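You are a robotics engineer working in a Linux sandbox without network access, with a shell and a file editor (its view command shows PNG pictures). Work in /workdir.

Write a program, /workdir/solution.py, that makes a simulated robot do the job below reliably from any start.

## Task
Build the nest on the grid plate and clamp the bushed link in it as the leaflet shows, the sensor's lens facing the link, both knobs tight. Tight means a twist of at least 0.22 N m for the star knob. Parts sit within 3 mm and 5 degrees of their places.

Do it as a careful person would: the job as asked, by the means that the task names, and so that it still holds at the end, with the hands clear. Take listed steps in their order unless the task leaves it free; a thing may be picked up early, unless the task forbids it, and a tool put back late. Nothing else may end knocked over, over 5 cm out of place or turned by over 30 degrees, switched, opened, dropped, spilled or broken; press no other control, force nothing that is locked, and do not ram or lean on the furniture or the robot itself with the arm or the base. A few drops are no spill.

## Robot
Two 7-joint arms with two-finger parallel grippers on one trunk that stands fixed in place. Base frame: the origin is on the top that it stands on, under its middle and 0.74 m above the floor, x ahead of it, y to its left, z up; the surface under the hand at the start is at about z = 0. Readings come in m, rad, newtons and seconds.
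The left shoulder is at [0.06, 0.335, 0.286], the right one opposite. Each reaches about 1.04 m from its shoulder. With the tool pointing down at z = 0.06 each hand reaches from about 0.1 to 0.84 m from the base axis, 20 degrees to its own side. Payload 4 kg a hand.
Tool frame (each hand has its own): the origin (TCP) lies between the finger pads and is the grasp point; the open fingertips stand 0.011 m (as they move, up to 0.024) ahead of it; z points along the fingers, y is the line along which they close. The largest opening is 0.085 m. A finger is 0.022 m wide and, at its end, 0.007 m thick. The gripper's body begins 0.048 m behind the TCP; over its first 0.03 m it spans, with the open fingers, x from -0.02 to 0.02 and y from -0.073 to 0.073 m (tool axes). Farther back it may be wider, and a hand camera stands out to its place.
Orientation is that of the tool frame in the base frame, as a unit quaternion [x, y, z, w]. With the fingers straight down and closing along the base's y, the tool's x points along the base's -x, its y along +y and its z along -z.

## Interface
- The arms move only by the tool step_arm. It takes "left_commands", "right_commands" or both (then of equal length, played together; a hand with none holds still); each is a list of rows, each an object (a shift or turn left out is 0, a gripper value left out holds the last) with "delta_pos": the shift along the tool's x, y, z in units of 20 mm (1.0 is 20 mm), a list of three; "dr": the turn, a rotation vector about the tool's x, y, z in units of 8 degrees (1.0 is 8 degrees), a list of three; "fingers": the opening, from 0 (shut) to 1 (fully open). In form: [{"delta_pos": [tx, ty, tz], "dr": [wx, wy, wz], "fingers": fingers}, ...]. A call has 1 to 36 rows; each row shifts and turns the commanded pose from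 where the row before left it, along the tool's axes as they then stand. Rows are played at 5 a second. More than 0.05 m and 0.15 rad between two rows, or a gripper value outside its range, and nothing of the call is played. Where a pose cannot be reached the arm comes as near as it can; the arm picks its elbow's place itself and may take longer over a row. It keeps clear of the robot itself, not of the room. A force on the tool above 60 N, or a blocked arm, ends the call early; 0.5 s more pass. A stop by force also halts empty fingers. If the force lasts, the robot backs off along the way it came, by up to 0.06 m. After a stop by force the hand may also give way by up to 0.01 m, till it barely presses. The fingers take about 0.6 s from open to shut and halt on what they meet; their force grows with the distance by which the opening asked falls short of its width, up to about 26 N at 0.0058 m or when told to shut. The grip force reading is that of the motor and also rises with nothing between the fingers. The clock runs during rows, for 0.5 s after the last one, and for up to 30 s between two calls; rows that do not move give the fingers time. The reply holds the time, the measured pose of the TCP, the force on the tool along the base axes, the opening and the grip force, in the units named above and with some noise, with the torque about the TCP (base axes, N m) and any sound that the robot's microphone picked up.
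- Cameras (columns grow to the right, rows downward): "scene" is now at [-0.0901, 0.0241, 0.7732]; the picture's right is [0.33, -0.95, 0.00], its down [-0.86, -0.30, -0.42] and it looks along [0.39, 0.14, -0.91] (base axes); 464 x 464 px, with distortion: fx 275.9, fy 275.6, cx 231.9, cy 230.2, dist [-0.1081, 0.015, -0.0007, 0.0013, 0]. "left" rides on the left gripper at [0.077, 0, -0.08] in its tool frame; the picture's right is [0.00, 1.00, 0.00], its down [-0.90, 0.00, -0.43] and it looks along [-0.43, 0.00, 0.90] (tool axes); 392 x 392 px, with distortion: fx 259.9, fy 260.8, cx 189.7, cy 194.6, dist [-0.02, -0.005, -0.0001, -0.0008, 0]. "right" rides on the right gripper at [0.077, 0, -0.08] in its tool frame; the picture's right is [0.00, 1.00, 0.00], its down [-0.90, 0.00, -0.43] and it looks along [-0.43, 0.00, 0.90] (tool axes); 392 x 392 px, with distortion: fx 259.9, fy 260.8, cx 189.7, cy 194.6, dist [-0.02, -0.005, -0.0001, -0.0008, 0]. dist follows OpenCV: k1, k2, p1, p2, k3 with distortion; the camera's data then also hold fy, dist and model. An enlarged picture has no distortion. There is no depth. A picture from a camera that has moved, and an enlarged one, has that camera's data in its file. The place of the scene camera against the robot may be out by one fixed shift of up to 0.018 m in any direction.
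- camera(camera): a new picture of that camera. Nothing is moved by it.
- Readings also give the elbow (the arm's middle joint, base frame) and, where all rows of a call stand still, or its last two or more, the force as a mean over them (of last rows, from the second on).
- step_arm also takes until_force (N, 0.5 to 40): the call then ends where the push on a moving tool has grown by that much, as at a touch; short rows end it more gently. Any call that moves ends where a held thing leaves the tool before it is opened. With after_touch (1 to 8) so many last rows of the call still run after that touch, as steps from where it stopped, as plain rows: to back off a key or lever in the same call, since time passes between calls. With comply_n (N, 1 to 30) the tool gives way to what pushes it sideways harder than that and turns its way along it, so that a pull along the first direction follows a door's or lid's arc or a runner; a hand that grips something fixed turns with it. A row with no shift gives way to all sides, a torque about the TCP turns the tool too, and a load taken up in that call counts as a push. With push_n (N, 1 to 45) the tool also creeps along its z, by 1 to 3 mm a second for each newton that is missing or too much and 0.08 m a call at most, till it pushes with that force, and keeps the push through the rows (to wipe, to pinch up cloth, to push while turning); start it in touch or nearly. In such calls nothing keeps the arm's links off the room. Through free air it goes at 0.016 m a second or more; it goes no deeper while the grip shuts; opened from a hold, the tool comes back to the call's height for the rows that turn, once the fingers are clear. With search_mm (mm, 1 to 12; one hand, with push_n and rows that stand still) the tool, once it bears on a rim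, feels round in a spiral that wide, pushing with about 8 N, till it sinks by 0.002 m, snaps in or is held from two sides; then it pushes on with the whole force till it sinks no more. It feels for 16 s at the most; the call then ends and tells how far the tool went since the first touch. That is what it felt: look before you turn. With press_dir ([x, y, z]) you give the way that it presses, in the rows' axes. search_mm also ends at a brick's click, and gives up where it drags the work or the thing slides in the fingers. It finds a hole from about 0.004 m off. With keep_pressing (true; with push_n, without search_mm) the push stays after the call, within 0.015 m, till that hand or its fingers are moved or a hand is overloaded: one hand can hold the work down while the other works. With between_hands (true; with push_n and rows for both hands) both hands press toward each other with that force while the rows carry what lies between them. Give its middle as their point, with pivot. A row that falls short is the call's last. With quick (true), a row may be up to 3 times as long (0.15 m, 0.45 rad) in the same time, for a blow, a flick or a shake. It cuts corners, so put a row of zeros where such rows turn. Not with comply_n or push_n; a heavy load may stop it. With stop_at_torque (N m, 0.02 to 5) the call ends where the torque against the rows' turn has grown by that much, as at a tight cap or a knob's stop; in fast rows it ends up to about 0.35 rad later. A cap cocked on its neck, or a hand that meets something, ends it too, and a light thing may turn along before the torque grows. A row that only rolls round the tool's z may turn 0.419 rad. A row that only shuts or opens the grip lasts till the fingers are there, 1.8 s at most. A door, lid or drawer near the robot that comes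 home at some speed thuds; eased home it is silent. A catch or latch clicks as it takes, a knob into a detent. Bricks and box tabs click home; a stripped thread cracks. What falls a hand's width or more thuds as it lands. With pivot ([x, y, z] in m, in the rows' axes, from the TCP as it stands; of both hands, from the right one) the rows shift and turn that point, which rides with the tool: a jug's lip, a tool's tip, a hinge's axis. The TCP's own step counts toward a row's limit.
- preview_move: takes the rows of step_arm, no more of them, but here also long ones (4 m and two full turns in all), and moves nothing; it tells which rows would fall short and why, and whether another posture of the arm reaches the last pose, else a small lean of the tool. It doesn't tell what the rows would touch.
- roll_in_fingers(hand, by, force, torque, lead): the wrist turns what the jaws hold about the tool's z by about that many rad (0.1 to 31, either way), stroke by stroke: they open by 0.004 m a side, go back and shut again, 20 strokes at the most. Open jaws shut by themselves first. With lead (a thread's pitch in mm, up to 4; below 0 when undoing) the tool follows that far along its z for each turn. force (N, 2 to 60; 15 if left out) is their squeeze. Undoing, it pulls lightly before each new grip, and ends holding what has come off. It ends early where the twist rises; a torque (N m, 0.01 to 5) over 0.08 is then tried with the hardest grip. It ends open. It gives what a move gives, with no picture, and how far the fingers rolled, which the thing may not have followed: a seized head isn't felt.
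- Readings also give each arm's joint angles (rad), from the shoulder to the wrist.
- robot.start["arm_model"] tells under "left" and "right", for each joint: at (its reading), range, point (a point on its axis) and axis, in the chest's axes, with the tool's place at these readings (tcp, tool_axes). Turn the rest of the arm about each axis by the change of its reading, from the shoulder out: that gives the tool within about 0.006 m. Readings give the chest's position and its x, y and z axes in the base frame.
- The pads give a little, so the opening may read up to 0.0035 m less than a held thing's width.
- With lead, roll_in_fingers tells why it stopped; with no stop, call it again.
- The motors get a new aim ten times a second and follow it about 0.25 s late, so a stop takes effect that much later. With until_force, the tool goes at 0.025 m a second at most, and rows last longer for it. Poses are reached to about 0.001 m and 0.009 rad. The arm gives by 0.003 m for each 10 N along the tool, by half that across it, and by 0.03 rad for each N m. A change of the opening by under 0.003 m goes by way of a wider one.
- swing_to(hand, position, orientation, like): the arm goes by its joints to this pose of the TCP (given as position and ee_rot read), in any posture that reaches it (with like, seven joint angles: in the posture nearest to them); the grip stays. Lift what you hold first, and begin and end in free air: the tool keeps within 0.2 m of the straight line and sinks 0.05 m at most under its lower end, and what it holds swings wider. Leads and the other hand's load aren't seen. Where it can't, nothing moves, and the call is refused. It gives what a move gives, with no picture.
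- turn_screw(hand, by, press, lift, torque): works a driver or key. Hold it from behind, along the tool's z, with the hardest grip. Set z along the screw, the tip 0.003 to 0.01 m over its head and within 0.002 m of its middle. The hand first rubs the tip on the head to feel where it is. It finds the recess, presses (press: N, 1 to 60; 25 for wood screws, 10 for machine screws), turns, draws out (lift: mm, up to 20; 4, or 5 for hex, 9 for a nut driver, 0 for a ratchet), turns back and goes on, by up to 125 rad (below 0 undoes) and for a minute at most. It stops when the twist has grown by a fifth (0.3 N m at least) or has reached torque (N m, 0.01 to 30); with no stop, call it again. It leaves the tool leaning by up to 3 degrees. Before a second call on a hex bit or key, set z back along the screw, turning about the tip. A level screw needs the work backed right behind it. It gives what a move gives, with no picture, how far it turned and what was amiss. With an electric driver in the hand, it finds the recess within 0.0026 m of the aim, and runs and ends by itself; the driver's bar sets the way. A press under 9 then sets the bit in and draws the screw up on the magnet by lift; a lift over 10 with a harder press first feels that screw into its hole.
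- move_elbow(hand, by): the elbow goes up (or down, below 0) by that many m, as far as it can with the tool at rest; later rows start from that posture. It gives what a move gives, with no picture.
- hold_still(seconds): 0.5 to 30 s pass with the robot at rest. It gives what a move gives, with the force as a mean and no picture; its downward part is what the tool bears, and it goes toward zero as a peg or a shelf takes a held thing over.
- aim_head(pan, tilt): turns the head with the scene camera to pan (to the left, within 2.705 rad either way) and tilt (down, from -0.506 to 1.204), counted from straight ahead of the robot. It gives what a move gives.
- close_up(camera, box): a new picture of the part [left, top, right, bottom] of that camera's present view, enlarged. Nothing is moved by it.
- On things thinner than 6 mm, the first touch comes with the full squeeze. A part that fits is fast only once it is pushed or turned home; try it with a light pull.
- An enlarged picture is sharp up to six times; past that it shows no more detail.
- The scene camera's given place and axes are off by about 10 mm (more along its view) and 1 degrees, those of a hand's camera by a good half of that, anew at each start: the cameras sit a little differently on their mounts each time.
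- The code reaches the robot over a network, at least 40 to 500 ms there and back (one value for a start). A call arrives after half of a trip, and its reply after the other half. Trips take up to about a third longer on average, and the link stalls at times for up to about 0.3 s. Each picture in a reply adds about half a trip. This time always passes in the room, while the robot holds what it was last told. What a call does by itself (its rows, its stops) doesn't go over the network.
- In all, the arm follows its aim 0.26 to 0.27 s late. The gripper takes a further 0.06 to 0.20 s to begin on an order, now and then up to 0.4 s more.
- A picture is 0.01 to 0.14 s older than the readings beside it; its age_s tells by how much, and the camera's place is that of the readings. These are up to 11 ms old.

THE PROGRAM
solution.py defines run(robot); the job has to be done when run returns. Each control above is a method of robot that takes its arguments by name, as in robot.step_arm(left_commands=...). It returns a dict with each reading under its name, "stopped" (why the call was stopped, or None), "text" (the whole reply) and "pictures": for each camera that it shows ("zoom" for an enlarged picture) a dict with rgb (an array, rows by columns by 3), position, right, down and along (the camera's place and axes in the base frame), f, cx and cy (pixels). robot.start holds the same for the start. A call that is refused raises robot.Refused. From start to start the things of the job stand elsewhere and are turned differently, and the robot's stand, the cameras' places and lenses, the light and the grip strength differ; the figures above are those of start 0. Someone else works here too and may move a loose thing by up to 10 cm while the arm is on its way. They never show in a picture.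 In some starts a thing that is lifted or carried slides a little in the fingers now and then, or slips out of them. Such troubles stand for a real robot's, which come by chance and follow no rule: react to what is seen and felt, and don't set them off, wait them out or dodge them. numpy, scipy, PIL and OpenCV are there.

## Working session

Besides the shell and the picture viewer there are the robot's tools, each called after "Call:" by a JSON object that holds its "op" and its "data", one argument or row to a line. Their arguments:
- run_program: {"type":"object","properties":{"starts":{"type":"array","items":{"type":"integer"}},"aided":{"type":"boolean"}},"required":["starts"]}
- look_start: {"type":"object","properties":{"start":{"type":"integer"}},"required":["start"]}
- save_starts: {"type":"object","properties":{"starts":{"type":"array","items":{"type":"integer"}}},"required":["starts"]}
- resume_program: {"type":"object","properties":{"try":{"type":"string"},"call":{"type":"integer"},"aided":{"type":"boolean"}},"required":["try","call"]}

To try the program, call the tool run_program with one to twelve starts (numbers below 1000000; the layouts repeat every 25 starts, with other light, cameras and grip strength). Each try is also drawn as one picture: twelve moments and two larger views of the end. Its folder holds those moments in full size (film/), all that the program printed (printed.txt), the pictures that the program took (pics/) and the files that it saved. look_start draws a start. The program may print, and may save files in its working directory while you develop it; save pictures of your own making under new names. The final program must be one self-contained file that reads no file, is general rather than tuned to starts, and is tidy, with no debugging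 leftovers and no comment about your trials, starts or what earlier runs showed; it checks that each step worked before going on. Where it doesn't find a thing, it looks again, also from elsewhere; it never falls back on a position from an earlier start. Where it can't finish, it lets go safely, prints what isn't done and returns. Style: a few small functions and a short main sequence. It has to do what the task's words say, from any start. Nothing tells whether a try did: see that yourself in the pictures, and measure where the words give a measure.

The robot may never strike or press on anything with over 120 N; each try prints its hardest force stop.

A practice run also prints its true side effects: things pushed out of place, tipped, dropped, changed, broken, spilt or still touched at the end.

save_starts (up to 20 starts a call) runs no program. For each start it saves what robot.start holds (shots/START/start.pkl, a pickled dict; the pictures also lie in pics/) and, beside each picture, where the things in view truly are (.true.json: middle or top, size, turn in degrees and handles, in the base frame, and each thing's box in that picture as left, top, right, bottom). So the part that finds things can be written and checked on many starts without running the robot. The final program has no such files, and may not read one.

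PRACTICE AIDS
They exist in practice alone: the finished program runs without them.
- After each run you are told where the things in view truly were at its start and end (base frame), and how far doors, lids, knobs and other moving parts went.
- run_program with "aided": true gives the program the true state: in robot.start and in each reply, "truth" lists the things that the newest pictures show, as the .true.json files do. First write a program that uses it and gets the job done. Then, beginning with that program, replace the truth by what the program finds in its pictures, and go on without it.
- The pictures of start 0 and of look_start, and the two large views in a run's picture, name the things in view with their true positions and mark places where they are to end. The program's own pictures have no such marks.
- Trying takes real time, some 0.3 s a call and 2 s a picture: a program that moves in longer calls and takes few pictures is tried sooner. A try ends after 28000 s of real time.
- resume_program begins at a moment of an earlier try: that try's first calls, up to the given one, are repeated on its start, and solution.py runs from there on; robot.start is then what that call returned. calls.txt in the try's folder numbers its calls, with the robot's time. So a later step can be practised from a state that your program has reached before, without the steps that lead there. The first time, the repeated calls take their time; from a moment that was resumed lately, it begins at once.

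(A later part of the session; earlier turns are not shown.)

```bash
cd /workdir && cat src/20_view.py src/30_arm.py
```

```text
# ---------------------------------------------------------------- pictures

class View:
    """A picture with its camera; mount is the correction of the camera's given pose."""

    def __init__(self, picture, mount=None):
        self.rgb = picture["rgb"].astype(np.float32)
        self.tone = np.sqrt(self.rgb + 8)
        self.given = shift(*picture["position"])
        axes = np.stack([picture[name] for name in ("right", "down", "along")], 1)
        self.given[:3, :3] = Rotation.from_matrix(axes).as_matrix()
        self.pose = self.given if mount is None else self.given @ mount
        self.focal = np.array([picture["f"], picture.get("fy", picture["f"])])
        self.centre = np.array([picture["cx"], picture["cy"]]) - 0.5
        self.dist = np.array(picture.get("dist", np.zeros(5)), float)
        self.white = np.full(3, 170.0)      # how the plate looks to this camera
        self.hand = []                      # the fingers,
        self.limbs = np.zeros((0, 4))       # the arms
        self.things = []                    # and the things that may be in the way
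        self.maps = {}

    @property
    def eye(self):
        return self.pose[:3, 3]

    def project(self, points, pose=None):
        seen = local(self.pose if pose is None else pose, points)
        x, y = np.moveaxis(np.clip(seen[..., :2] / np.maximum(seen[..., 2:], 1e-3), -1.6, 1.6), -1, 0)
        k1, k2, p1, p2, k3 = self.dist
        r2 = x * x + y * y
        gain = 1 + r2 * (k1 + r2 * (k2 + r2 * k3))
        bent = np.stack([x * gain + 2 * p1 * x * y + p2 * (r2 + 2 * x * x),
                         y * gain + p1 * (r2 + 2 * y * y) + 2 * p2 * x * y], -1)
        return bent * self.focal + self.centre

    def scale(self, point):
        """Pixels per metre at a point."""
        return self.focal[0] / max(local(self.pose, point)[2], 0.02)

    def inside(self, pixels, margin=2):
        return (pixels.min(-1) >= margin) & (pixels.max(-1) < len(self.rgb) - 1 - margin)

    def sees(self, points, margin=0.0):
        """Which points are in the picture, with the margin between their line of sight and all else."""
        depths = np.maximum(local(self.pose, points)[:, 2], 0.02)
        seen = self.inside(self.project(points), 2 + margin * self.focal[0] / depths)
        for thing in self.hand + self.things:
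            if seen.any():
                seen[seen] = ~thing.hides(points[seen], self.eye, -margin * (thing.kind != "slab"))
        rays, balls = points[seen] - self.eye, self.limbs[:, :3] - self.eye
        lengths = np.linalg.norm(rays, axis=1, keepdims=True)
        along = rays / lengths @ balls.T
        hit = np.sum(balls ** 2, 1) - along ** 2 < (self.limbs[:, 3] + margin) ** 2
        seen[seen] = ~(hit & (along > 0) & (along < lengths)).any(1)
        return seen

    def edge_maps(self, tolerance):
        """For eight directions, how clearly an edge lies across each within the tolerance (pixels)."""
        grade = round(2 * np.log2(max(tolerance, 0.7)))
        if grade not in self.maps:
            tolerance = 2 ** (grade / 2)
            blur = max(0.25 * tolerance, 0.6)
            tone = cv2.GaussianBlur(self.tone, (0, 0), blur)
            dy, dx = np.gradient(tone, axis=(0, 1))
            xx, yy, xy = (dx * dx).sum(-1), (dy * dy).sum(-1), (dx * dy).sum(-1)
            steps = 2.5 * np.hypot(blur, 0.8) * np.sqrt(xx + yy)
            strength, angle = steps ** 2 / (steps ** 2 + (1.5 * EDGE) ** 2), 0.5 * np.arctan2(2 * xy, xx - yy)
            disc = cv2.getStructuringElement(cv2.MORPH_ELLIPSE, (2 * int(0.8 * tolerance) + 1,) * 2)
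            maps = [np.float32(strength * np.cos(angle - k * np.pi / 8) ** 8) for k in range(8)]
            self.maps[grade] = np.array([cv2.GaussianBlur(cv2.dilate(m, disc), (0, 0), 0.5 * tolerance) for m in maps])
        return self.maps[grade]

    @cached_property
    def tints(self):
        """How much each pixel looks like each paint; black and pale are judged against the ground."""
        reach = 0.045 * self.scale(self.eye + self.pose[:3, 2] * self.eye[2] / max(-self.pose[2, 2], 0.5))
        small = cv2.resize(self.rgb.astype(np.uint8), (64, 64), interpolation=cv2.INTER_AREA)
        ground = cv2.resize(cv2.medianBlur(small, 2 * int(np.clip(reach * 64 / len(self.rgb), 3, 24)) + 1), self.rgb.shape[:2])
        light = np.log((cv2.GaussianBlur(self.rgb, (0, 0), 0.8) + 6) / (self.white + 6))
        red, green, blue = np.moveaxis(light, -1, 0)
        above = np.moveaxis(light - np.log((ground + 6.0) / (self.white + 6)), -1, 0)
        orange = ramp(red - green, 0.18, 0.36) * ramp((red - green) / np.maximum(green - blue, 0.05), 0.5, 0.8)
        tints = {"orange": orange, "yellow": ramp(green - blue, 0.35, 0.6) * (1 - orange),
                 "blue": ramp(blue - red, 0.3, 0.55)}
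        plain = 1 - np.maximum.reduce(list(tints.values()))
        tints["black"] = ramp(-above[1], 0.3, 1.0) * plain
        tints["pale"] = plain * ramp(above[1], -0.7, -0.4) * np.maximum.reduce([
            ramp(above[1], 0.12, 0.3), 0.5 * ramp(-above[1], 0.15, 0.35),
            ramp(above[0] + above[2] - 2 * above[1], 0.06, 0.14)])
        return {name: tint.astype(np.float32) for name, tint in tints.items()}

    def steps_across(self, pixels, normals, reach):
        """Offsets along the normals, and how strongly the colour changes at each."""
        offsets = np.arange(-np.ceil(reach) - 1, np.ceil(reach) + 1.1, 0.5)
        lines = pixels[:, None] + offsets[:, None] * normals[:, None]
        along = normals[:, None, ::-1] * (1, -1)
        tones = sum(sample(self.tone, lines + k * along) for k in (-1.5, 0, 1.5)) / 3
        return offsets[2:-2], np.linalg.norm(tones[:, 4:] - tones[:, :-4], axis=-1)


def sample(image, pixels):
    """The image's values at pixel places of any array shape."""
    flat = pixels.reshape(-1, 2).astype(np.float32)
    padded = np.resize(flat, (len(flat) // 1024 + 1, 1024, 2))
    values = cv2.remap(image, padded, None, cv2.INTER_LINEAR, borderMode=cv2.BORDER_REPLICATE)
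    return values.reshape(-1, *image.shape[2:])[:len(flat)].reshape(pixels.shape[:-1] + image.shape[2:])


# ---------------------------------------------------------------- fitting outlines

EDGE = 0.6      # the step of tone that counts as a clear edge


def seen_outline(view, shape, pose):
    """The outline's points in the shape's frame, their pixels and their normals."""
    edges = shape.outline(local(pose, view.eye))
    edges = edges[view.sees(place(pose, edges[:, :3]))]
    pixels = view.project(place(pose, edges[:, :3]))
    along = unit(view.project(place(pose, edges[:, :3] + 1e-4 * edges[:, 3:])) - pixels)
    return edges[:, :3], pixels, along[:, ::-1] * (1, -1)


def match_edges(view, shape, pose, reach):
    """For each outline point: the point, its normal, where its edge lies along that, a weight."""
    points, pixels, normals = seen_outline(view, shape, pose)
    if not len(points):
        return points, normals, np.zeros(0), np.zeros(0)
    reach = max(reach * view.scale(place(pose, shape.middle)), 1.5)
    offsets, steps = view.steps_across(pixels, normals, reach + 1)
    left, mid, right = steps[:, :-2], steps[:, 1:-1], steps[:, 2:]
    merit = (mid >= left) * (mid > right) * mid / (mid + 2 * EDGE) * np.exp(-(offsets[1:-1] / reach) ** 2)
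    rows, best = np.arange(len(points)), merit.argmax(1)
    left, mid, right = left[rows, best], mid[rows, best], right[rows, best]
    offset = offsets[1:-1][best] + 0.25 * np.clip((right - left) / (2 * mid - left - right + 1e-6), -1, 1)
    weight = (merit[rows, best] > 0) * mid ** 2 / (mid ** 2 + EDGE ** 2)
    return points, normals, np.sum(pixels * normals, 1) + offset, weight


def adjust(shape, views, poses_of, spreads, reaches):
    """Finds the numbers for which the shape's outline lies on the edges in all the views.

    poses_of(numbers) gives the shape's pose and the cameras' poses; spreads tell how far each
    number may stray from zero. Returns the numbers and the share of the outline that is met.
    """
    spreads = np.array(spreads, float)
    scaled, free = np.zeros(len(spreads)), np.flatnonzero(spreads)
    for reach in reaches:
        pose, cameras = poses_of(scaled * spreads)
        for view, camera in zip(views, cameras):
            view.pose = camera
        matches = [match_edges(view, shape, pose, reach) for view in views]
        weights = np.concatenate([match[3] for match in matches])
        if len(weights) < 12:
            return scaled * spreads, 0.0
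        noise = np.concatenate([np.full(len(match[3]), max(0.4 * reach * view.scale(pose[:3, 3]), 0.6))
                                for view, match in zip(views, matches)])

        def misses(numbers):
            pose, cameras = poses_of(numbers * spreads)
            return np.concatenate([np.sum(view.project(place(pose, points), camera) * normals, 1) - goal
                                   for view, camera, (points, normals, goal, _) in zip(views, cameras, matches)]) / noise

        miss = misses(scaled)
        slopes = np.stack([misses(scaled + 1e-3 * np.eye(len(scaled))[i]) - miss for i in free], 1) / 1e-3
        step = np.zeros(len(free))
        for _ in range(5):
            trust = 0.25 * weights / (1 + (miss + slopes @ step) ** 2)
            step = -np.linalg.solve(slopes.T @ (slopes * trust[:, None]) + np.eye(len(free)),
                                    slopes.T @ (trust * miss) + scaled[free])
        scaled[free] += step
    return scaled * spreads, float(np.mean(weights * np.exp(-(miss + slopes @ step) ** 2 / 4)))


COARSE = np.array([4, 3, 2, 1.4, 1, 0.7, 0.5, 0.5]) * MM
WIDE, FINE = np.r_[7 * MM, 5.5 * MM, COARSE], COARSE[3:]


def fit(shape, pose, views, spreads, reaches=COARSE, axes=None):
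    """Fits a pose. Spreads (m, rad) hold along the base's or the given axes, about the middle."""
    pivot = shift(*place(pose, shape.middle))
    if axes is not None:
        pivot[:3, :3] = axes[:3, :3]
    rest, cameras = inverse(pivot) @ pose, [view.pose for view in views]
    moved = lambda numbers: pivot @ nudge(numbers) @ rest
    numbers, share = adjust(shape, views, lambda numbers: (moved(numbers), cameras), spreads, reaches)
    return moved(numbers), share


def scan(shape, poses, views, slides, step, tint=None):
    """Tries each pose at each slide. Returns the merit and best place of each, the best first."""
    middle = place(poses[0], shape.middle)
    moves = [np.round(view.project(middle + slides) - view.project(middle)).astype(int) for view in views]
    maps = [view.edge_maps(0.7 * step * view.scale(middle)) for view in views]
    rim = max(np.abs(move).max() for move in moves) + 1
    maps = [np.pad(np.concatenate([edges, [view.tints[tint] if tint else 0 * edges[0]]]), ((0, 0), (rim, rim), (rim, rim)))
            for view, edges in zip(views, maps)]
    found = []
    for pose in poses:
        merit, total = np.zeros(len(slides)), 5
        for view, layers, move in zip(views, maps, moves):
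            _, pixels, normals = seen_outline(view, shape, pose)
            keep = slice(None, None, len(pixels) // 64 + 1)
            pixels, core = pixels[keep], view.project(place(pose, shape.core[:20]))
            layer = np.round(np.arctan2(*normals[keep].T[::-1]) * 8 / np.pi).astype(int) % 8
            u, v = np.clip(np.vstack([pixels, core]).round().astype(int), 0, len(view.rgb) - 1).T + rim
            spots = np.ravel_multi_index((np.r_[layer, np.full(len(core), 8)], v, u), layers.shape)
            weights = np.r_[np.ones(len(pixels)), np.full(len(core), 0.4 * len(pixels) / len(core))].astype(np.float32)
            merit += weights @ layers.ravel()[spots[:, None] + move @ (1, layers.shape[2])]
            total += len(pixels)
        found.append((merit.max() / total, shift(*slides[merit.argmax()]) @ pose))
    return sorted(found, key=lambda pair: -pair[0])


def lattice(half, step, rise=0.0):
    """Shifts in all directions on the level, and up to the rise."""
    ticks = step * np.arange(-round(half / step), round(half / step) + 1)
    return np.stack(np.meshgrid(ticks, ticks, np.arange(0, rise + 1e-9, step), indexing="ij"), -1).reshape(-1, 3)


def level(spread, yaw_spread):
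    """Spreads for a thing that stands on a known level."""
    return [spread, spread, 0, 0, 0, yaw_spread]

# ---------------------------------------------------------------- the gripper's bulk

FULL_OPENING = 85 * MM
DOWN = turn("y", 180)
CAMERA = shift(0.077, 0, -0.08) @ turn("y", -25.46) @ turn("z", 90)


def tip_ahead(opening):
    """How far the fingertips stand ahead of the TCP."""
    return np.sqrt(0.0575 ** 2 - (opening / 2 - 0.0055) ** 2) - 0.0328


def gripper_balls(opening):
    """Balls in the tool frame that cover the fingers, the linkage, the camera and the wrist."""
    face, tip = opening / 2 / MM, tip_ahead(opening) / MM
    skin = [(0, 0), (4, 0), (7.5, 0), (7.5, 4), (14, 7), (14, 14), (14, 22), (14, 30), (14, 38),
            (0, 6), (0, 14), (0, 25), (0, 38), (7, 12), (7, 25)]
    half = [(x, face + y, tip - z, 0) for y, z in skin for x in (-11, -5.5, 0, 5.5, 11)]
    for t in np.linspace(0, 1, 5):
        half += [(x, (face + 9) * (1 - t) + 13 * t, (tip - 44) * (1 - t) - 77 * t, 8) for x in (-13, 0, 13)]
        half += [(x, (face + 26) * (1 - t) + 64 * t, (tip - 51) * (1 - t) - 80 * t, 9) for x in (-6, 6)]
    half += [(0, face + 18, tip - 46, 9), (0, 14, -67, 21), (0, 26, -88, 23), (62, 30, -160, 28)]
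    body = [(82, 0, -97, 27), (55, 0, -110, 20), (-38, 0, -95, 25), (-38, 0, -115, 25), (62, 0, -160, 28)]
    body += [(0, 0, z, 43) for z in (-125, -155)] + [(0, 0, z, 52) for z in (-195, -235, -275, -310)]
    return np.array(half + [(x, -y, z, r) for x, y, z, r in half] + body) * MM


def fingers(tool, opening):
    """What hides things from the hand's own camera."""
    face, tip = opening / 2 / MM, tip_ahead(opening) / MM
    half = [(-12, 12, face - 0.3, face + 9, tip - 38, tip + 2), (-10, 10, face + 6, face + 16, tip - 40, tip - 4),
            (-21, 21, face + 2, face + 19, tip - 75, tip - 37), (-13, 13, face + 9, 77, -90, tip - 41)]
    boxes = half + [(a, b, -d, -c, e, f) for a, b, c, d, e, f in half] + [(-21, 21, -43, 43, -100, -47)]
    return Thing("fingers", tool, shape=Shape((), boxes))


def load_balls(thing, grip):
    """A held thing's bulk in the tool frame, given its pose in that frame."""
    points = place(grip, thing.shape.edges[::3, :3])
    return np.c_[points, np.zeros(len(points))]


# ---------------------------------------------------------------- an arm's geometry

class Linkage:
    """Forward and inverse kinematics of one arm, for many postures at once."""

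    def __init__(self, start, side):
        model = start["arm_model"][side]
        chest = shift(*start["chest position"])
        chest[:3, :3] = np.array(start["chest axes"]).T
        self.points = place(chest, np.array(model["point"]))
        self.axes = unit(np.array(model["axis"]) @ chest[:3, :3].T)
        self.rest = np.array(model["at"])
< truncated lines 279-309 >
...opy()
        for round_ in range(16):
            poses, points, axes = self.chain(joints)
            left = goals[:, :3, :3] @ poses[:, :3, :3].transpose(0, 2, 1)
            twist = (left - left.transpose(0, 2, 1))[:, (2, 0, 1), (1, 2, 0)]
            twist /= np.sqrt(np.maximum(1 + np.trace(left, axis1=1, axis2=2), 1e-6))[:, None]
            miss = np.hstack([goals[:, :3, 3] - poses[:, :3, 3], 0.3 * twist])
            slopes = np.concatenate([np.cross(axes, poses[:, None, :3, 3] - points), 0.3 * axes], -1)
            relax = -joints * (0, 0, 0.4, 0, 0.15, 0, 0) * (near is None and round_ < 11)
            rest = miss - np.einsum("kji,kj->ki", slopes, relax)
            pull = np.linalg.solve(slopes.transpose(0, 2, 1) @ slopes + 4e-4 * np.eye(6), rest[..., None])
            step = (slopes @ pull)[..., 0] + relax
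            joints = joints + step / np.maximum(np.abs(step).max(1, keepdims=True) / 0.4, 1)
            joints[:, :6] = np.clip(joints[:, :6], self.low[:6], self.high[:6])
            if np.abs(step).max() < 1e-3:
                break
        if near is None:
            joints[:, 6] = (joints[:, 6] + np.pi) % (2 * np.pi) - np.pi
        return joints, (np.linalg.norm(miss, axis=1) < 1.5 * MM) & (np.abs(joints[:, 6]) < 2.85)

    def limb_balls(self, joints):
        """Balls along the upper arm and the forearm."""
        points = self.chain(joints)[1]
        t = np.linspace(0, 1, 8)[:, None]
        middles = np.concatenate([points[:, i, None] * (1 - t) + points[:, i + 2, None] * t for i in (1, 3)], 1)
        return np.concatenate([middles, np.full(middles.shape[:2] + (1,), 0.058)], -1)


def strain(joints):
    """How awkward postures are: near a joint's end, near a straight joint, or twisted."""
    over = lambda values, limit, width: np.maximum(values - limit, 0) / width
    return (over(np.abs(joints[:, 6]), 1.9, 0.5) ** 2 + over(joints[:, 3], 2.3, 0.12) ** 2
            + over(-joints[:, 3], -0.8, 0.3) ** 2 + over(-joints[:, 5], -0.5, 0.2) ** 2
            + over(joints[:, 5], 1.8, 0.12) ** 2 + over(np.abs(joints[:, 4]), 0.8, 0.5) ** 2
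            + over(np.abs(joints[:, 0]), 2.5, 0.3) ** 2)


def between(a, b, count):
    """Poses on the straight way from a to b, b included."""
    spin = twist_of(inverse(a) @ b)[3:]
    poses = np.array([a @ nudge([0, 0, 0, *(spin * t)]) for t in np.arange(1, count + 1) / count])
    poses[:, :3, 3] = np.linspace(a[:3, 3], b[:3, 3], count + 1)[1:]
    return poses


# ---------------------------------------------------------------- finding a way

HOVER = 0.05        # how far above its goal the hand stops to look
CRUISE = 0.085      # the height above which the hand and its load travel
LEVERS = np.array([0.7, 0.7, 0.5, 0.55, 0.3, 0.35, 0.15])      # how far each joint moves the hand per radian


class Way:
    """The search for joint moves between two postures that keep a margin from everything."""

    def __init__(self, arm, ends, margin):
        self.arm, self.ends, self.margin = arm, ends, margin
        self.tools, self.end_gaps = arm.linkage.chain(ends)[0], self.gaps(ends)

    def lowest(self, tools):
        return (carried(self.arm.balls(), tools) @ (0, 0, 1, -1)).min(1)

    def gaps(self, joints):
        """The arm's gaps, and one more that keeps it high."""
        return np.c_[self.arm.gaps(joints), 0.025 + 0.4 * (self.lowest(self.arm.linkage.chain(joints)[0]) - CRUISE)]

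    def advance(self, a, b):
        """The last clear posture on the move from a to b. Near a cramped end less room will do."""
        count = int(np.linalg.norm((b - a) * LEVERS) / min(0.02, 1.5 * self.margin)) + 2
        postures = np.linspace(a, b, count)
        for first in range(1, count, 12):
            chunk = postures[first:first + 12]
            away = np.linalg.norm(self.arm.linkage.chain(chunk)[0][:, None, :3, 3] - self.tools[:, :3, 3], axis=-1)
            wanted = np.minimum(self.end_gaps - 2 * MM + 10 * self.margin * away[..., None], self.margin).min(1)
            blocked = (self.gaps(chunk) < wanted).any(1)
            if blocked.any():
                return postures[first + blocked.argmax() - 1]
        return b

    def clear(self, stops):
        return all(self.advance(a, b) is b for a, b in zip(stops, stops[1:]))

    def plain(self):
        """The direct move, or one that rises, crosses and comes down."""
        options = [list(self.ends)]
        for height in CRUISE + np.array([0.01, 0.04, 0.09, 0.16]):
            lifted = [shift(z=max(height - low, 0)) @ tool for tool, low in zip(self.tools, self.lowest(self.tools))]
            options.append([self.ends[0], *self.arm.linkage.solve(lifted, self.ends)[0], self.ends[1]])
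        return next(filter(self.clear, options), None)

    def grow(self, tree, target):
        """Extends the nearest of the tree's paths toward a posture."""
        path = min(tree, key=lambda path: np.linalg.norm((path[-1] - target) * LEVERS))
        reached = self.advance(path[-1], target)
        if reached is target or np.abs(reached - path[-1]).max() > 0.01:
            path = path + [reached]
            tree.append(path)
        return path

    def winding(self):
        """A way found by growing a tree of random moves from each end until the two meet."""
        trees, linkage, chance = [[[end]] for end in self.ends], self.arm.linkage, self.arm.cell.chance
        for count in range(300):
            share = chance.uniform(0, 1, 7)
            spread = chance.uniform(0.1, 0.8) * np.array([1, 0.8, 1, 0.8, 1, 1, 2.5])
            target = self.ends[0] * share + self.ends[1] * (1 - share) + chance.normal(0, spread)
            path = self.grow(trees[count % 2], np.clip(target, linkage.low + 0.03, linkage.high - 0.03))
            back = self.grow(trees[1 - count % 2], path[-1])
            if back[-1] is path[-1]:
                return (path + back[-2::-1])[::-1 if count % 2 else 1]
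        return None

    def shortened(self, stops):
        """The way without the stops that can be left out."""
        if len(stops) <= 2:
            return stops
        last = next((i for i in range(len(stops) - 1, 1, -1) if self.clear([stops[0], stops[i]])), 1)
        return stops[:1] + self.shortened(stops[last:])


def find_way(arm, joints):
    """The postures by which the arm gets to this one, with as much room as can be had; or None."""
    wide, narrow, tight = (Way(arm, np.array([arm.joints, joints]), margin * MM) for margin in (25, 13, 6))
    for way, method in ((wide, Way.plain), (narrow, Way.plain), (narrow, Way.winding), (tight, Way.winding)):
        if stops := method(way):
            return way.shortened(stops)
    return None


# ---------------------------------------------------------------- an arm's moves and looks

class Arm:
    def __init__(self, cell, side):
        self.cell, self.side = cell, side
        self.linkage = Linkage(cell.robot.start, side)
        self.mount, self.white = np.eye(4), np.full(3, 170.0)
        self.load = None            # the held thing,
        self.grip = None            # its pose in the tool frame
        self.hold = None            # and the way it was taken
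        self.aim = self.pose        # the commanded pose, from which rows count
        self.rest = self.joints     # its posture while the other arm works
        self.parked = False
        self.failures = []          # tool poses at which something did not work

    def reading(self, name):
        return np.array(self.cell.readings[f"{self.side}_{name}"])

    @property
    def pose(self):
        pose = shift(*self.reading("position"))
        pose[:3, :3] = Rotation.from_quat(self.reading("ee_rot")).as_matrix()
        return pose

    @property
    def joints(self):
        return self.reading("joint angles")

    @property
    def opening(self):
        return float(np.clip(self.reading("opening"), 0, FULL_OPENING))

    @property
    def other(self):
        return next(arm for arm in self.cell.arms if arm is not self)

    def balls(self):
        balls = gripper_balls(self.opening)
        return balls if self.load is None else np.vstack([balls, load_balls(self.load, self.grip)])

    def bulk(self, joints, balls=None):
        """Balls that cover the arm, its hand and its load in each of the postures."""
        hand = carried(self.balls() if balls is None else balls, self.linkage.chain(joints)[0])
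        return np.concatenate([self.linkage.limb_balls(joints), hand], 1)

    def limbs(self):
        """The large balls of the arm as it stands."""
        balls = self.bulk(self.joints[None])[0]
        return balls[balls[:, 3] > 7 * MM] + (0, 0, 0, 5 * MM)

    def gaps(self, joints, balls=None, but=None):
        """The gaps (postures, things) that the arm keeps from the things, itself and the other arm."""
        bulk = self.bulk(joints, balls)
        gaps = [clearance(bulk[:, 3:], [thing for thing in self.cell.obstacles() if thing not in (self.load, but)])]
        other = self.other.bulk(self.other.rest[None])
        large = bulk[:, bulk[0, :, 3] > 20 * MM]
        for a, b in ((bulk[:, :5], large[:, 16:]), (other[:, other[0, :, 3] > 20 * MM] + (0, 0, 0, 0.02), large)):
            spans = np.sqrt(sum((a[:, :, None, i] - b[:, None, :, i]) ** 2 for i in range(3)))
            gaps.append((spans - a[:, :, None, 3] - b[:, None, :, 3]).min((1, 2))[:, None])
        return np.hstack(gaps)

    def command(self, name, **arguments):
        """Any control but plain rows; after it, rows count from where the tool is."""
        stopped = self.cell.call(name, hand=self.side, **arguments)["stopped"]
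        self.aim, self.parked = self.pose, False
        self.feel_load(stopped)
        return stopped

    def feel_load(self, stopped):
        if self.load is not None and (self.opening < self.hold.width / 3 or "left the tool" in str(stopped)):
            part, self.load = self.load, None
            part.pose = self.pose @ self.grip
            self.cell.lose(part)
            raise Trouble(f"the {part.kind} slipped out of the fingers")

    def play(self, poses, opening=None, rests=0, **options):
        """Leads the tool through the poses, a row each. Returns why it stopped early, if it did."""
        poses = list(poses)
        poses += [poses[-1] if poses else self.aim] * rests
        self.parked, stopped = False, None
        for first in range(0, len(poses), 36):
            chunk = poses[first:first + 36]
            steps = [twist_of(inverse(a) @ b) for a, b in zip([self.aim] + chunk, chunk)]
            rows = [{"delta_pos": (step[:3] / 0.02).round(6).tolist(),
                     "dr": (step[3:] / np.radians(8)).round(6).tolist()} for step in steps]
            if opening is not None and first == 0:
                rows[0]["fingers"] = float(np.clip(opening / FULL_OPENING, 0, 1))
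            stopped = self.cell.call("step_arm", **{f"{self.side}_commands": rows}, **options)["stopped"]
            astray = stopped or "push_n" in options or self.off(chunk[-1]) > 4 * MM
            self.aim = self.pose if astray else chunk[-1] @ nudge(0.25 * twist_of(inverse(chunk[-1]) @ self.pose))
            self.feel_load(stopped)
            if stopped:
                break
        return stopped

    def glide(self, goal, step=0.02, **options):
        """Moves on a straight line and comes to rest."""
        way = twist_of(inverse(self.aim) @ goal)
        count = int(max(np.linalg.norm(way[:3]) / step, np.linalg.norm(way[3:]) / 0.06)) + 1
        return self.play(between(self.aim, goal, count), rests=2, **options)

    def off(self, goal):
        """How far the tool is from a pose, with its turn counted at a finger's length."""
        miss = twist_of(inverse(self.pose) @ goal)
        return max(np.linalg.norm(miss[:3]), 0.07 * np.linalg.norm(miss[3:]))

    def swing(self, joints, tool=None):
        """Moves the joints straight to a posture. Returns why it stopped early, if it did."""
        count = int(np.abs(joints - self.joints)[:6].max()) + 1
        postures = np.linspace(self.joints, joints, count + 1)[1:]
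        tools = self.linkage.chain(postures)[0]
        tools[-1] = tools[-1] if tool is None else tool
        for posture, tool in zip(postures, tools):
            stopped = self.command("swing_to", position=tool[:3, 3].tolist(), like=posture.tolist(),
                                   orientation=Rotation.from_matrix(tool[:3, :3]).as_quat().tolist())
            if stopped:
                return stopped
        return None

    def follow(self, stops, goal=None):
        """Swings from stop to stop; if the arm meets something, it goes back to the last one."""
        for last, stop in zip(stops, stops[1:]):
            if stopped := self.swing(stop, goal if stop is stops[-1] else None):
                self.swing(last)
                raise Trouble(f"the {self.side} arm was held up: {stopped}")

    def travel(self, goal, joints=None):
        """Goes to a pose by a free way and comes to rest there."""
        stops = find_way(self, self.linkage.solve(goal)[0][0] if joints is None else joints)
        try:
            if stops is None:
                raise Trouble(f"the {self.side} arm found no way to {np.round(goal[:3, 3], 3)}")
            self.follow(stops, goal)
        except Trouble:
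            self.failures.append(goal)
            raise

    def set_fingers(self, opening):
        self.play([], opening, rests=1)

    def withdraw(self, opening):
        """Opens the fingers and rises straight up."""
        self.set_fingers(opening)
        self.glide(shift(z=HOVER) @ self.aim, 0.01)

    def park(self):
        """Draws the arm back to its own side, clear of the work."""
        if self.parked:
            return
        side = np.sign(self.linkage.points[0, 1])
        postures = np.array([[self.linkage.axes[0, 2] * side * np.radians(azimuth), 0.1, 0, 2.05, 0, 1.0, 0]
                             for azimuth in (80, 100, 60, 120, 40, 20, 0, -20, -40, -55, -70)])
        for joints in postures[self.gaps(postures).min(1) > 0.03]:
            if stops := find_way(self, joints):
                self.follow(stops)
                self.rest, self.parked = self.joints, True
                return
        raise Trouble(f"the {self.side} arm has no place to wait")

    def look(self, at=None, reach=None):
        """A picture from the hand's camera, enlarged to the given reach round a point."""
        lens = View(self.cell.robot.start["pictures"][self.side])
        lens.pose = self.pose @ CAMERA @ self.mount
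        view = View(self.cell.picture(self.side, lens, at, reach))
        view.tool = view.given @ inverse(CAMERA)
        view.tool[:3, 3] = self.reading("position")
        view.given = view.tool @ CAMERA
        view.pose = view.given @ self.mount
        view.white, view.hand = self.white, [fingers(view.tool, self.opening)]
        view.limbs = np.vstack([self.linkage.limb_balls(self.joints[None])[0, :12], self.other.limbs()])
        return view
```

```bash
cd /workdir && sed -n 52,92p src/30_arm.py; cat src/40_cell.py src/50_room.py src/55_calib.py
```

```text
        chest[:3, :3] = np.array(start["chest axes"]).T
        self.points = place(chest, np.array(model["point"]))
        self.axes = unit(np.array(model["axis"]) @ chest[:3, :3].T)
        self.rest = np.array(model["at"])
        self.low, self.high = np.array(model["range"]).T + np.array([[0.06], [-0.06]])
        tool = shift(*model["tcp"])
        tool[:3, :3] = Rotation.from_matrix(np.array(model["tool_axes"]).T).as_matrix()
        self.tool = chest @ tool
        self.screws = np.zeros((7, 4, 4))
        self.screws[:, :3, :3] = np.cross(np.eye(3), self.axes[:, None])
        self.screws[:, :3, 3] = np.cross(self.points, self.axes)

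    def chain(self, joints):
        """Tool poses, joint points and joint axes."""
        angles = (joints - self.rest)[..., None, None]
        frames = np.eye(4) + np.sin(angles) * self.screws + (1 - np.cos(angles)) * (self.screws @ self.screws)
        for i in range(1, 7):
            frames[:, i] = frames[:, i - 1] @ frames[:, i]
        points = (frames[..., :3, :3] @ self.points[..., None])[..., 0] + frames[..., :3, 3]
        return frames[:, 6] @ self.tool, points, (frames[..., :3, :3] @ self.axes[..., None])[..., 0]

    def elbow_up(self, goals):
        """Rough postures with the elbow high, facing the goals."""
        wrists = goals[:, :3, 3] - 0.31 * goals[:, :3, 2] - self.points[1]
        joints = np.tile([0, 0.5, 0, 1.6, 0, 1.0, 0], (len(goals), 1))
        joints[:, 0] = self.axes[0, 2] * np.arctan2(wrists[:, 1], wrists[:, 0])
        poses, _, axes = self.chain(joints)
        x, wanted = poses[:, :3, 0], goals[:, :3, 0]
        joints[:, 6] = np.arctan2(np.sum(np.cross(x, wanted) * axes[:, 6], 1), np.sum(x * wanted, 1))
        return joints

    def solve(self, goals, near=None):
        """Postures for the tool poses, and which of them get there."""
        goals = np.reshape(goals, (-1, 4, 4))
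        joints = self.elbow_up(goals) if near is None else np.broadcast_to(near, (len(goals), 7)).copy()
        for round_ in range(16):
            poses, points, axes = self.chain(joints)
            left = goals[:, :3, :3] @ poses[:, :3, :3].transpose(0, 2, 1)
            twist = (left - left.transpose(0, 2, 1))[:, (2, 0, 1), (1, 2, 0)]
            twist /= np.sqrt(np.maximum(1 + np.trace(left, axis1=1, axis2=2), 1e-6))[:, None]
            miss = np.hstack([goals[:, :3, 3] - poses[:, :3, 3], 0.3 * twist])

# ---------------------------------------------------------------- the work cell

def note(text):
    print(text, flush=True)


class Cell:
    """The robot and what is known of its surroundings."""

    def __init__(self, robot):
        self.robot = robot
        self.readings = dict(robot.start)
        self.arms = [Arm(self, side) for side in ("left", "right")]
        self.mount, self.white = np.eye(4), np.full(3, 170.0)
        self.chance = np.random.default_rng(0)
        self.plate = None
        self.room = []          # the fixed things round the robot
        self.parts = []         # the loose things whose poses are known
        self.trails = []        # where things were last before they got lost
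        self.fixtures = [Thing("slab", turn("y", 90)), Thing("pole", shift(z=0.1) @ turn("y", -16)),
                         Thing("mast", turn("z", np.degrees(self.readings["head pan, tilt"][0])))]
        self.fixtures += [Thing("shoulder", shift(*arm.linkage.points[0, :2])) for arm in self.arms]

    def call(self, name, **arguments):
        try:
            reply = getattr(self.robot, name)(**arguments)
        except self.robot.Refused as refusal:
            raise Trouble(f"{name} was refused: {refusal}") from refusal
        self.readings.update(reply)
        return reply

    def obstacles(self):
        return self.fixtures + self.room + self.parts

    def of_kind(self, kind):
        return [part for part in self.parts if part.kind == kind]

    def missing(self):
        return [kind for kind in KINDS if len(self.of_kind(kind)) < KINDS[kind].count]

    def lose(self, part):
        self.parts.remove(part)
        self.trails.append(part.middle)

    def picture(self, camera, lens, at=None, reach=None):
        if at is None:
            return self.call("camera", camera=camera)["pictures"][camera]
        size = len(lens.rgb)
        half = np.clip(reach * lens.scale(at), size / 12, size / 2)
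        u, v = np.clip(lens.project(np.array(at)), half, size - half)
        box = [float(edge) for edge in (u - half, v - half, u + half, v + half)]
        return self.call("close_up", camera=camera, box=box)["pictures"]["zoom"]

    def look(self, at=None, reach=None):
        """A picture from the scene camera, enlarged to the given reach round a point."""
        lens = View(self.robot.start["pictures"]["scene"], self.mount)
        view = View(self.picture("scene", lens, at, reach), self.mount)
        view.white, view.limbs = self.white, np.vstack([arm.limbs() for arm in self.arms])
        return view


# ---------------------------------------------------------------- finding the fixed things

def level_grid(middle, half, step, z):
    """A square of points at one height; the first index runs along x."""
    ticks = np.arange(-half, half + step / 2, step)
    x, y = np.meshgrid(middle[0] + ticks, middle[1] + ticks, indexing="ij")
    return np.stack([x, y, np.full(x.shape, z)], -1)


def find_plate(view, middle, half, yaws):
    """The plate's rough pose from the pattern of dark holes, and how clear that pattern is."""
    step = 2.5 * MM
    points = level_grid(middle, half + 0.14, step, PLATE_TOP)
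    grey = np.log(sample(view.rgb, view.project(points)).mean(-1) + 10)
    around = np.min([np.roll(ndimage.gaussian_filter(grey, 1.2), (round(7 * np.cos(a)), round(7 * np.sin(a))), (0, 1))
                     for a in np.arange(8) * np.pi / 4], 0)
    dark = np.clip(around - ndimage.gaussian_filter(grey, 1.2), 0, 0.4) * view.inside(view.project(points))
    dark = ndimage.gaussian_filter(ndimage.maximum_filter(dark, 2), 0.7) / 0.4
    rim, best = int(0.14 / step), (0, None)
    for yaw in yaws:
        offsets = np.round(place(turn("z", yaw), np.c_[HOLES, np.zeros(len(HOLES))] * MM) / step).astype(int)
        score = sum(dark[rim + i:i - rim, rim + j:j - rim] for i, j, _ in offsets) / len(HOLES)
        i, j = np.unravel_index(score.argmax(), score.shape)
        if score[i, j] > best[0]:
            best = score[i, j], shift(*points[rim + i, rim + j]) @ turn("z", yaw)
    return best[1], best[0]


def find_leaflet(view, plate):
    """The leaflet leans behind the plate, facing it; its pose is that of its lower edge."""
    foot = plate @ shift(0.22, 0, -PLATE_TOP)
    poses = [foot @ turn("z", yaw) @ turn("y", LEAFLET_LEAN) for yaw in range(-8, 9, 2)]
    pose = scan(SHAPES["leaflet"], poses, [view], lattice(0.13, 5 * MM), 5 * MM)[0][1]
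    return fit(SHAPES["leaflet"], pose, [view], level(0.01, 0.03), 2 * COARSE)


def find_room(cell):
    """Finds the plate and its surroundings, roughly, before the cameras are calibrated."""
    for view in (View(cell.robot.start["pictures"]["scene"]), None):
        if view is None:
            for arm in cell.arms:
                arm.park()
            view = cell.look()
        pose, clarity = find_plate(view, (0.3, 0.1), 0.4, range(-90, 90, 2))
        if clarity > 0.35:
            cell.plate = Thing("plate", fit(SHAPES["plate"], pose, [view], level(0.005, 0.03), 1.5 * COARSE)[0])
            map_room(cell, view, margin=0.02)
            return
    raise Trouble("the grid plate is not in sight")


def map_room(cell, view, margin=0.0):
    """Notes the plate with its studs, the leaflet and the wall behind it as obstacles."""
    plate = cell.plate.pose
    leaflet = find_leaflet(view, plate)[0] @ shift(-margin)
    wall = plate @ shift(local(plate, leaflet[:3, 3])[0] + LEAFLET_DEPTH)
    cell.room = [cell.plate, Thing("leaflet", leaflet), Thing("slab", wall)]
    cell.room += [Thing("stud", plate @ shift(x * MM, y * MM)) for x, y in STUDS]

# ---------------------------------------------------------------- calibration on the plate

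def viewpoints(arm, target, yaws, tilts, distances, aside=0.0):
    """Tool poses that aim the camera at the target, with (yaw, tilt, distance) of each.

    At yaw 0 the camera is on the side away from the shoulder; at tilt 25 it looks straight down.
    """
    outward = np.degrees(np.arctan2(*(target - arm.linkage.points[0])[1::-1]))
    choices = np.array([(yaw, tilt, distance) for yaw in yaws for tilt in tilts for distance in distances])
    poses = []
    for yaw, tilt, distance in choices:
        pose = turn("z", outward + 180 + yaw) @ DOWN @ turn("y", tilt)
        pose[:3, 3] = target - place(pose @ CAMERA, np.array([aside, -0.08 * distance, distance]))
        poses.append(pose)
    return np.array(poses), choices


def take_viewpoint(arm, poses, costs):
    """Goes to the cheapest of the poses that the arm can take with ease and room."""
    joints, reached = arm.linkage.solve(poses)
    costs = costs + strain(joints) + 0.3 * np.abs(joints - arm.joints).max(1) + failure_costs(arm, poses)
    balls = gripper_balls(FULL_OPENING)
    high = (carried(balls, poses) @ (0, 0, 1, -1)).min(1) > CRUISE
    order = [i for i in np.argsort(costs) if reached[i] and high[i] and costs[i] < 25][:100]
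    if order:
        for i in np.array(order)[arm.gaps(joints[order], balls).min(1) > 0.02][:3]:
            try:
                arm.other.park()
                arm.travel(poses[i], joints[i])
                if arm.opening < 0.9 * FULL_OPENING:
                    arm.set_fingers(FULL_OPENING)
                return True
            except Trouble as trouble:
                note(f"Trying another viewpoint: {trouble}")
    return False


def failure_costs(arm, poses):
    """Costs that steer the arm away from tool poses like those that did not work."""
    costs = np.zeros(len(poses))
    for failure in arm.failures:
        turned = np.sum((poses[:, :3, :3] - failure[:3, :3]) ** 2, (1, 2)) / 2
        costs += 6 * np.exp(-np.sum((poses[:, :3, 3] - failure[:3, 3]) ** 2, 1) / 0.06 ** 2 - turned / 0.5 ** 2)
    return costs


def fit_mount(views, mount, plate, plate_spreads, reaches):
    """Fits the camera's mount and the plate's pose to the holes in all the views."""
    def poses_of(numbers):
        return plate @ nudge(numbers[6:]), [view.given @ mount @ nudge(numbers[:6]) for view in views]

    numbers, share = adjust(SHAPES["plate"], views, poses_of, [0.012] * 3 + [0.015] * 3 + plate_spreads, reaches)
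    pose, cameras = poses_of(numbers)
    for view, camera in zip(views, cameras):
        view.pose = camera
    return mount @ nudge(numbers[:6]), pose, share


CALIBRATION_VIEWS = [(-100, 20, 0.34, 0), (-105, -12, 0.22, 0.06), (0, 40, 0.25, -0.08), (0, 10, 0.2, 0.08),
                     (105, 0, 0.2, -0.06), (100, 30, 0.27, 0.08)]


def calibrate(arm, spread):
    """Looks at the plate from several sides to learn how the hand's camera sits."""
    cell, views = arm.cell, []
    arm.other.park()
    plate = cell.plate.pose
    sense = 1 if arm.joints[6] * arm.linkage.tool[2, 2] * arm.linkage.axes[6, 2] > 0 else -1
    for yaw, tilt, distance, aside in CALIBRATION_VIEWS:
        poses, choices = viewpoints(arm, plate[:3, 3], sense * yaw + np.arange(-60, 61, 15),
                                    tilt + np.arange(-30, 31, 10), [distance, distance + 0.05], aside)
        if not take_viewpoint(arm, poses, np.sum(((choices - (sense * yaw, tilt, distance)) / (20, 10, 0.05)) ** 2, 1)):
            continue
        view = arm.look()
        seen = sight_plate(cell, view)
        if seen is not None:
            views.append((view, seen))
            plate = seen if len(views) == 1 else plate
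    if len(views) < 4:
        raise Trouble(f"the {arm.side} camera did not see the plate well")
    solve_mount(cell, arm, views, spread)


def solve_mount(cell, camera, sightings, spread):
    """Finds the mount for which all sightings tell of one plate, then refines it on the edges."""
    holes = np.c_[GRID, np.zeros(len(GRID))] * MM
    plate_spreads = np.array([spread, spread, min(spread, MM), 0, 0, 2 * spread])
    spreads = np.r_[[0.012] * 3, [0.015] * 3, plate_spreads + 1e-6]

    def misses(numbers):
        mount, plate = nudge(numbers[:6]), cell.plate.pose @ nudge(numbers[6:])
        return np.concatenate([numbers / spreads] + [
            (view.project(place(plate, holes), view.given @ mount) - view.project(place(seen, holes))).ravel()
            for view, seen in sightings])

    numbers = least_squares(misses, np.zeros(12), loss="soft_l1", x_scale=spreads).x
    views = [view for view, _ in sightings]
    camera.mount, cell.plate.pose, share = fit_mount(
        views, nudge(numbers[:6]), cell.plate.pose @ nudge(numbers[6:]), list(plate_spreads), FINE)
    if share < 0.55:
        raise Trouble("a camera could not be calibrated")
    top = place(cell.plate.pose, lattice(0.09, 0.01))
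    camera.white = np.median(np.vstack([sample(view.rgb, view.project(top[view.sees(top)])) for view in views]), 0)


def sight_plate(cell, view):
    """Where the view alone puts the plate; None if it does not show it clearly."""
    plate = cell.plate.pose
    rough, clarity = find_plate(view, plate[:2, 3], 0.06, heading(plate) + np.arange(-4, 5))
    if clarity < 0.4:
        return None
    return fit(SHAPES["plate"], rough, [view], [0.005, 0.005, 0.012, 0.015, 0.015, 0.03], WIDE)[0]


def calibrate_scene(cell):
    view = cell.look(cell.plate.pose[:3, 3], 0.2)
    seen = sight_plate(cell, view)
    if seen is None:
        raise Trouble("the scene camera did not see the plate well")
    solve_mount(cell, cell, [(view, seen)], 0.0)


def get_bearings(cell):
    """Finds the plate and the room, and calibrates all three cameras on the plate."""
    left, right = cell.arms
    find_room(cell)
    calibrate(right, 0.03)
    right.park()
    calibrate_scene(cell)
    map_room(cell, cell.look())
    calibrate(left, MM)
```

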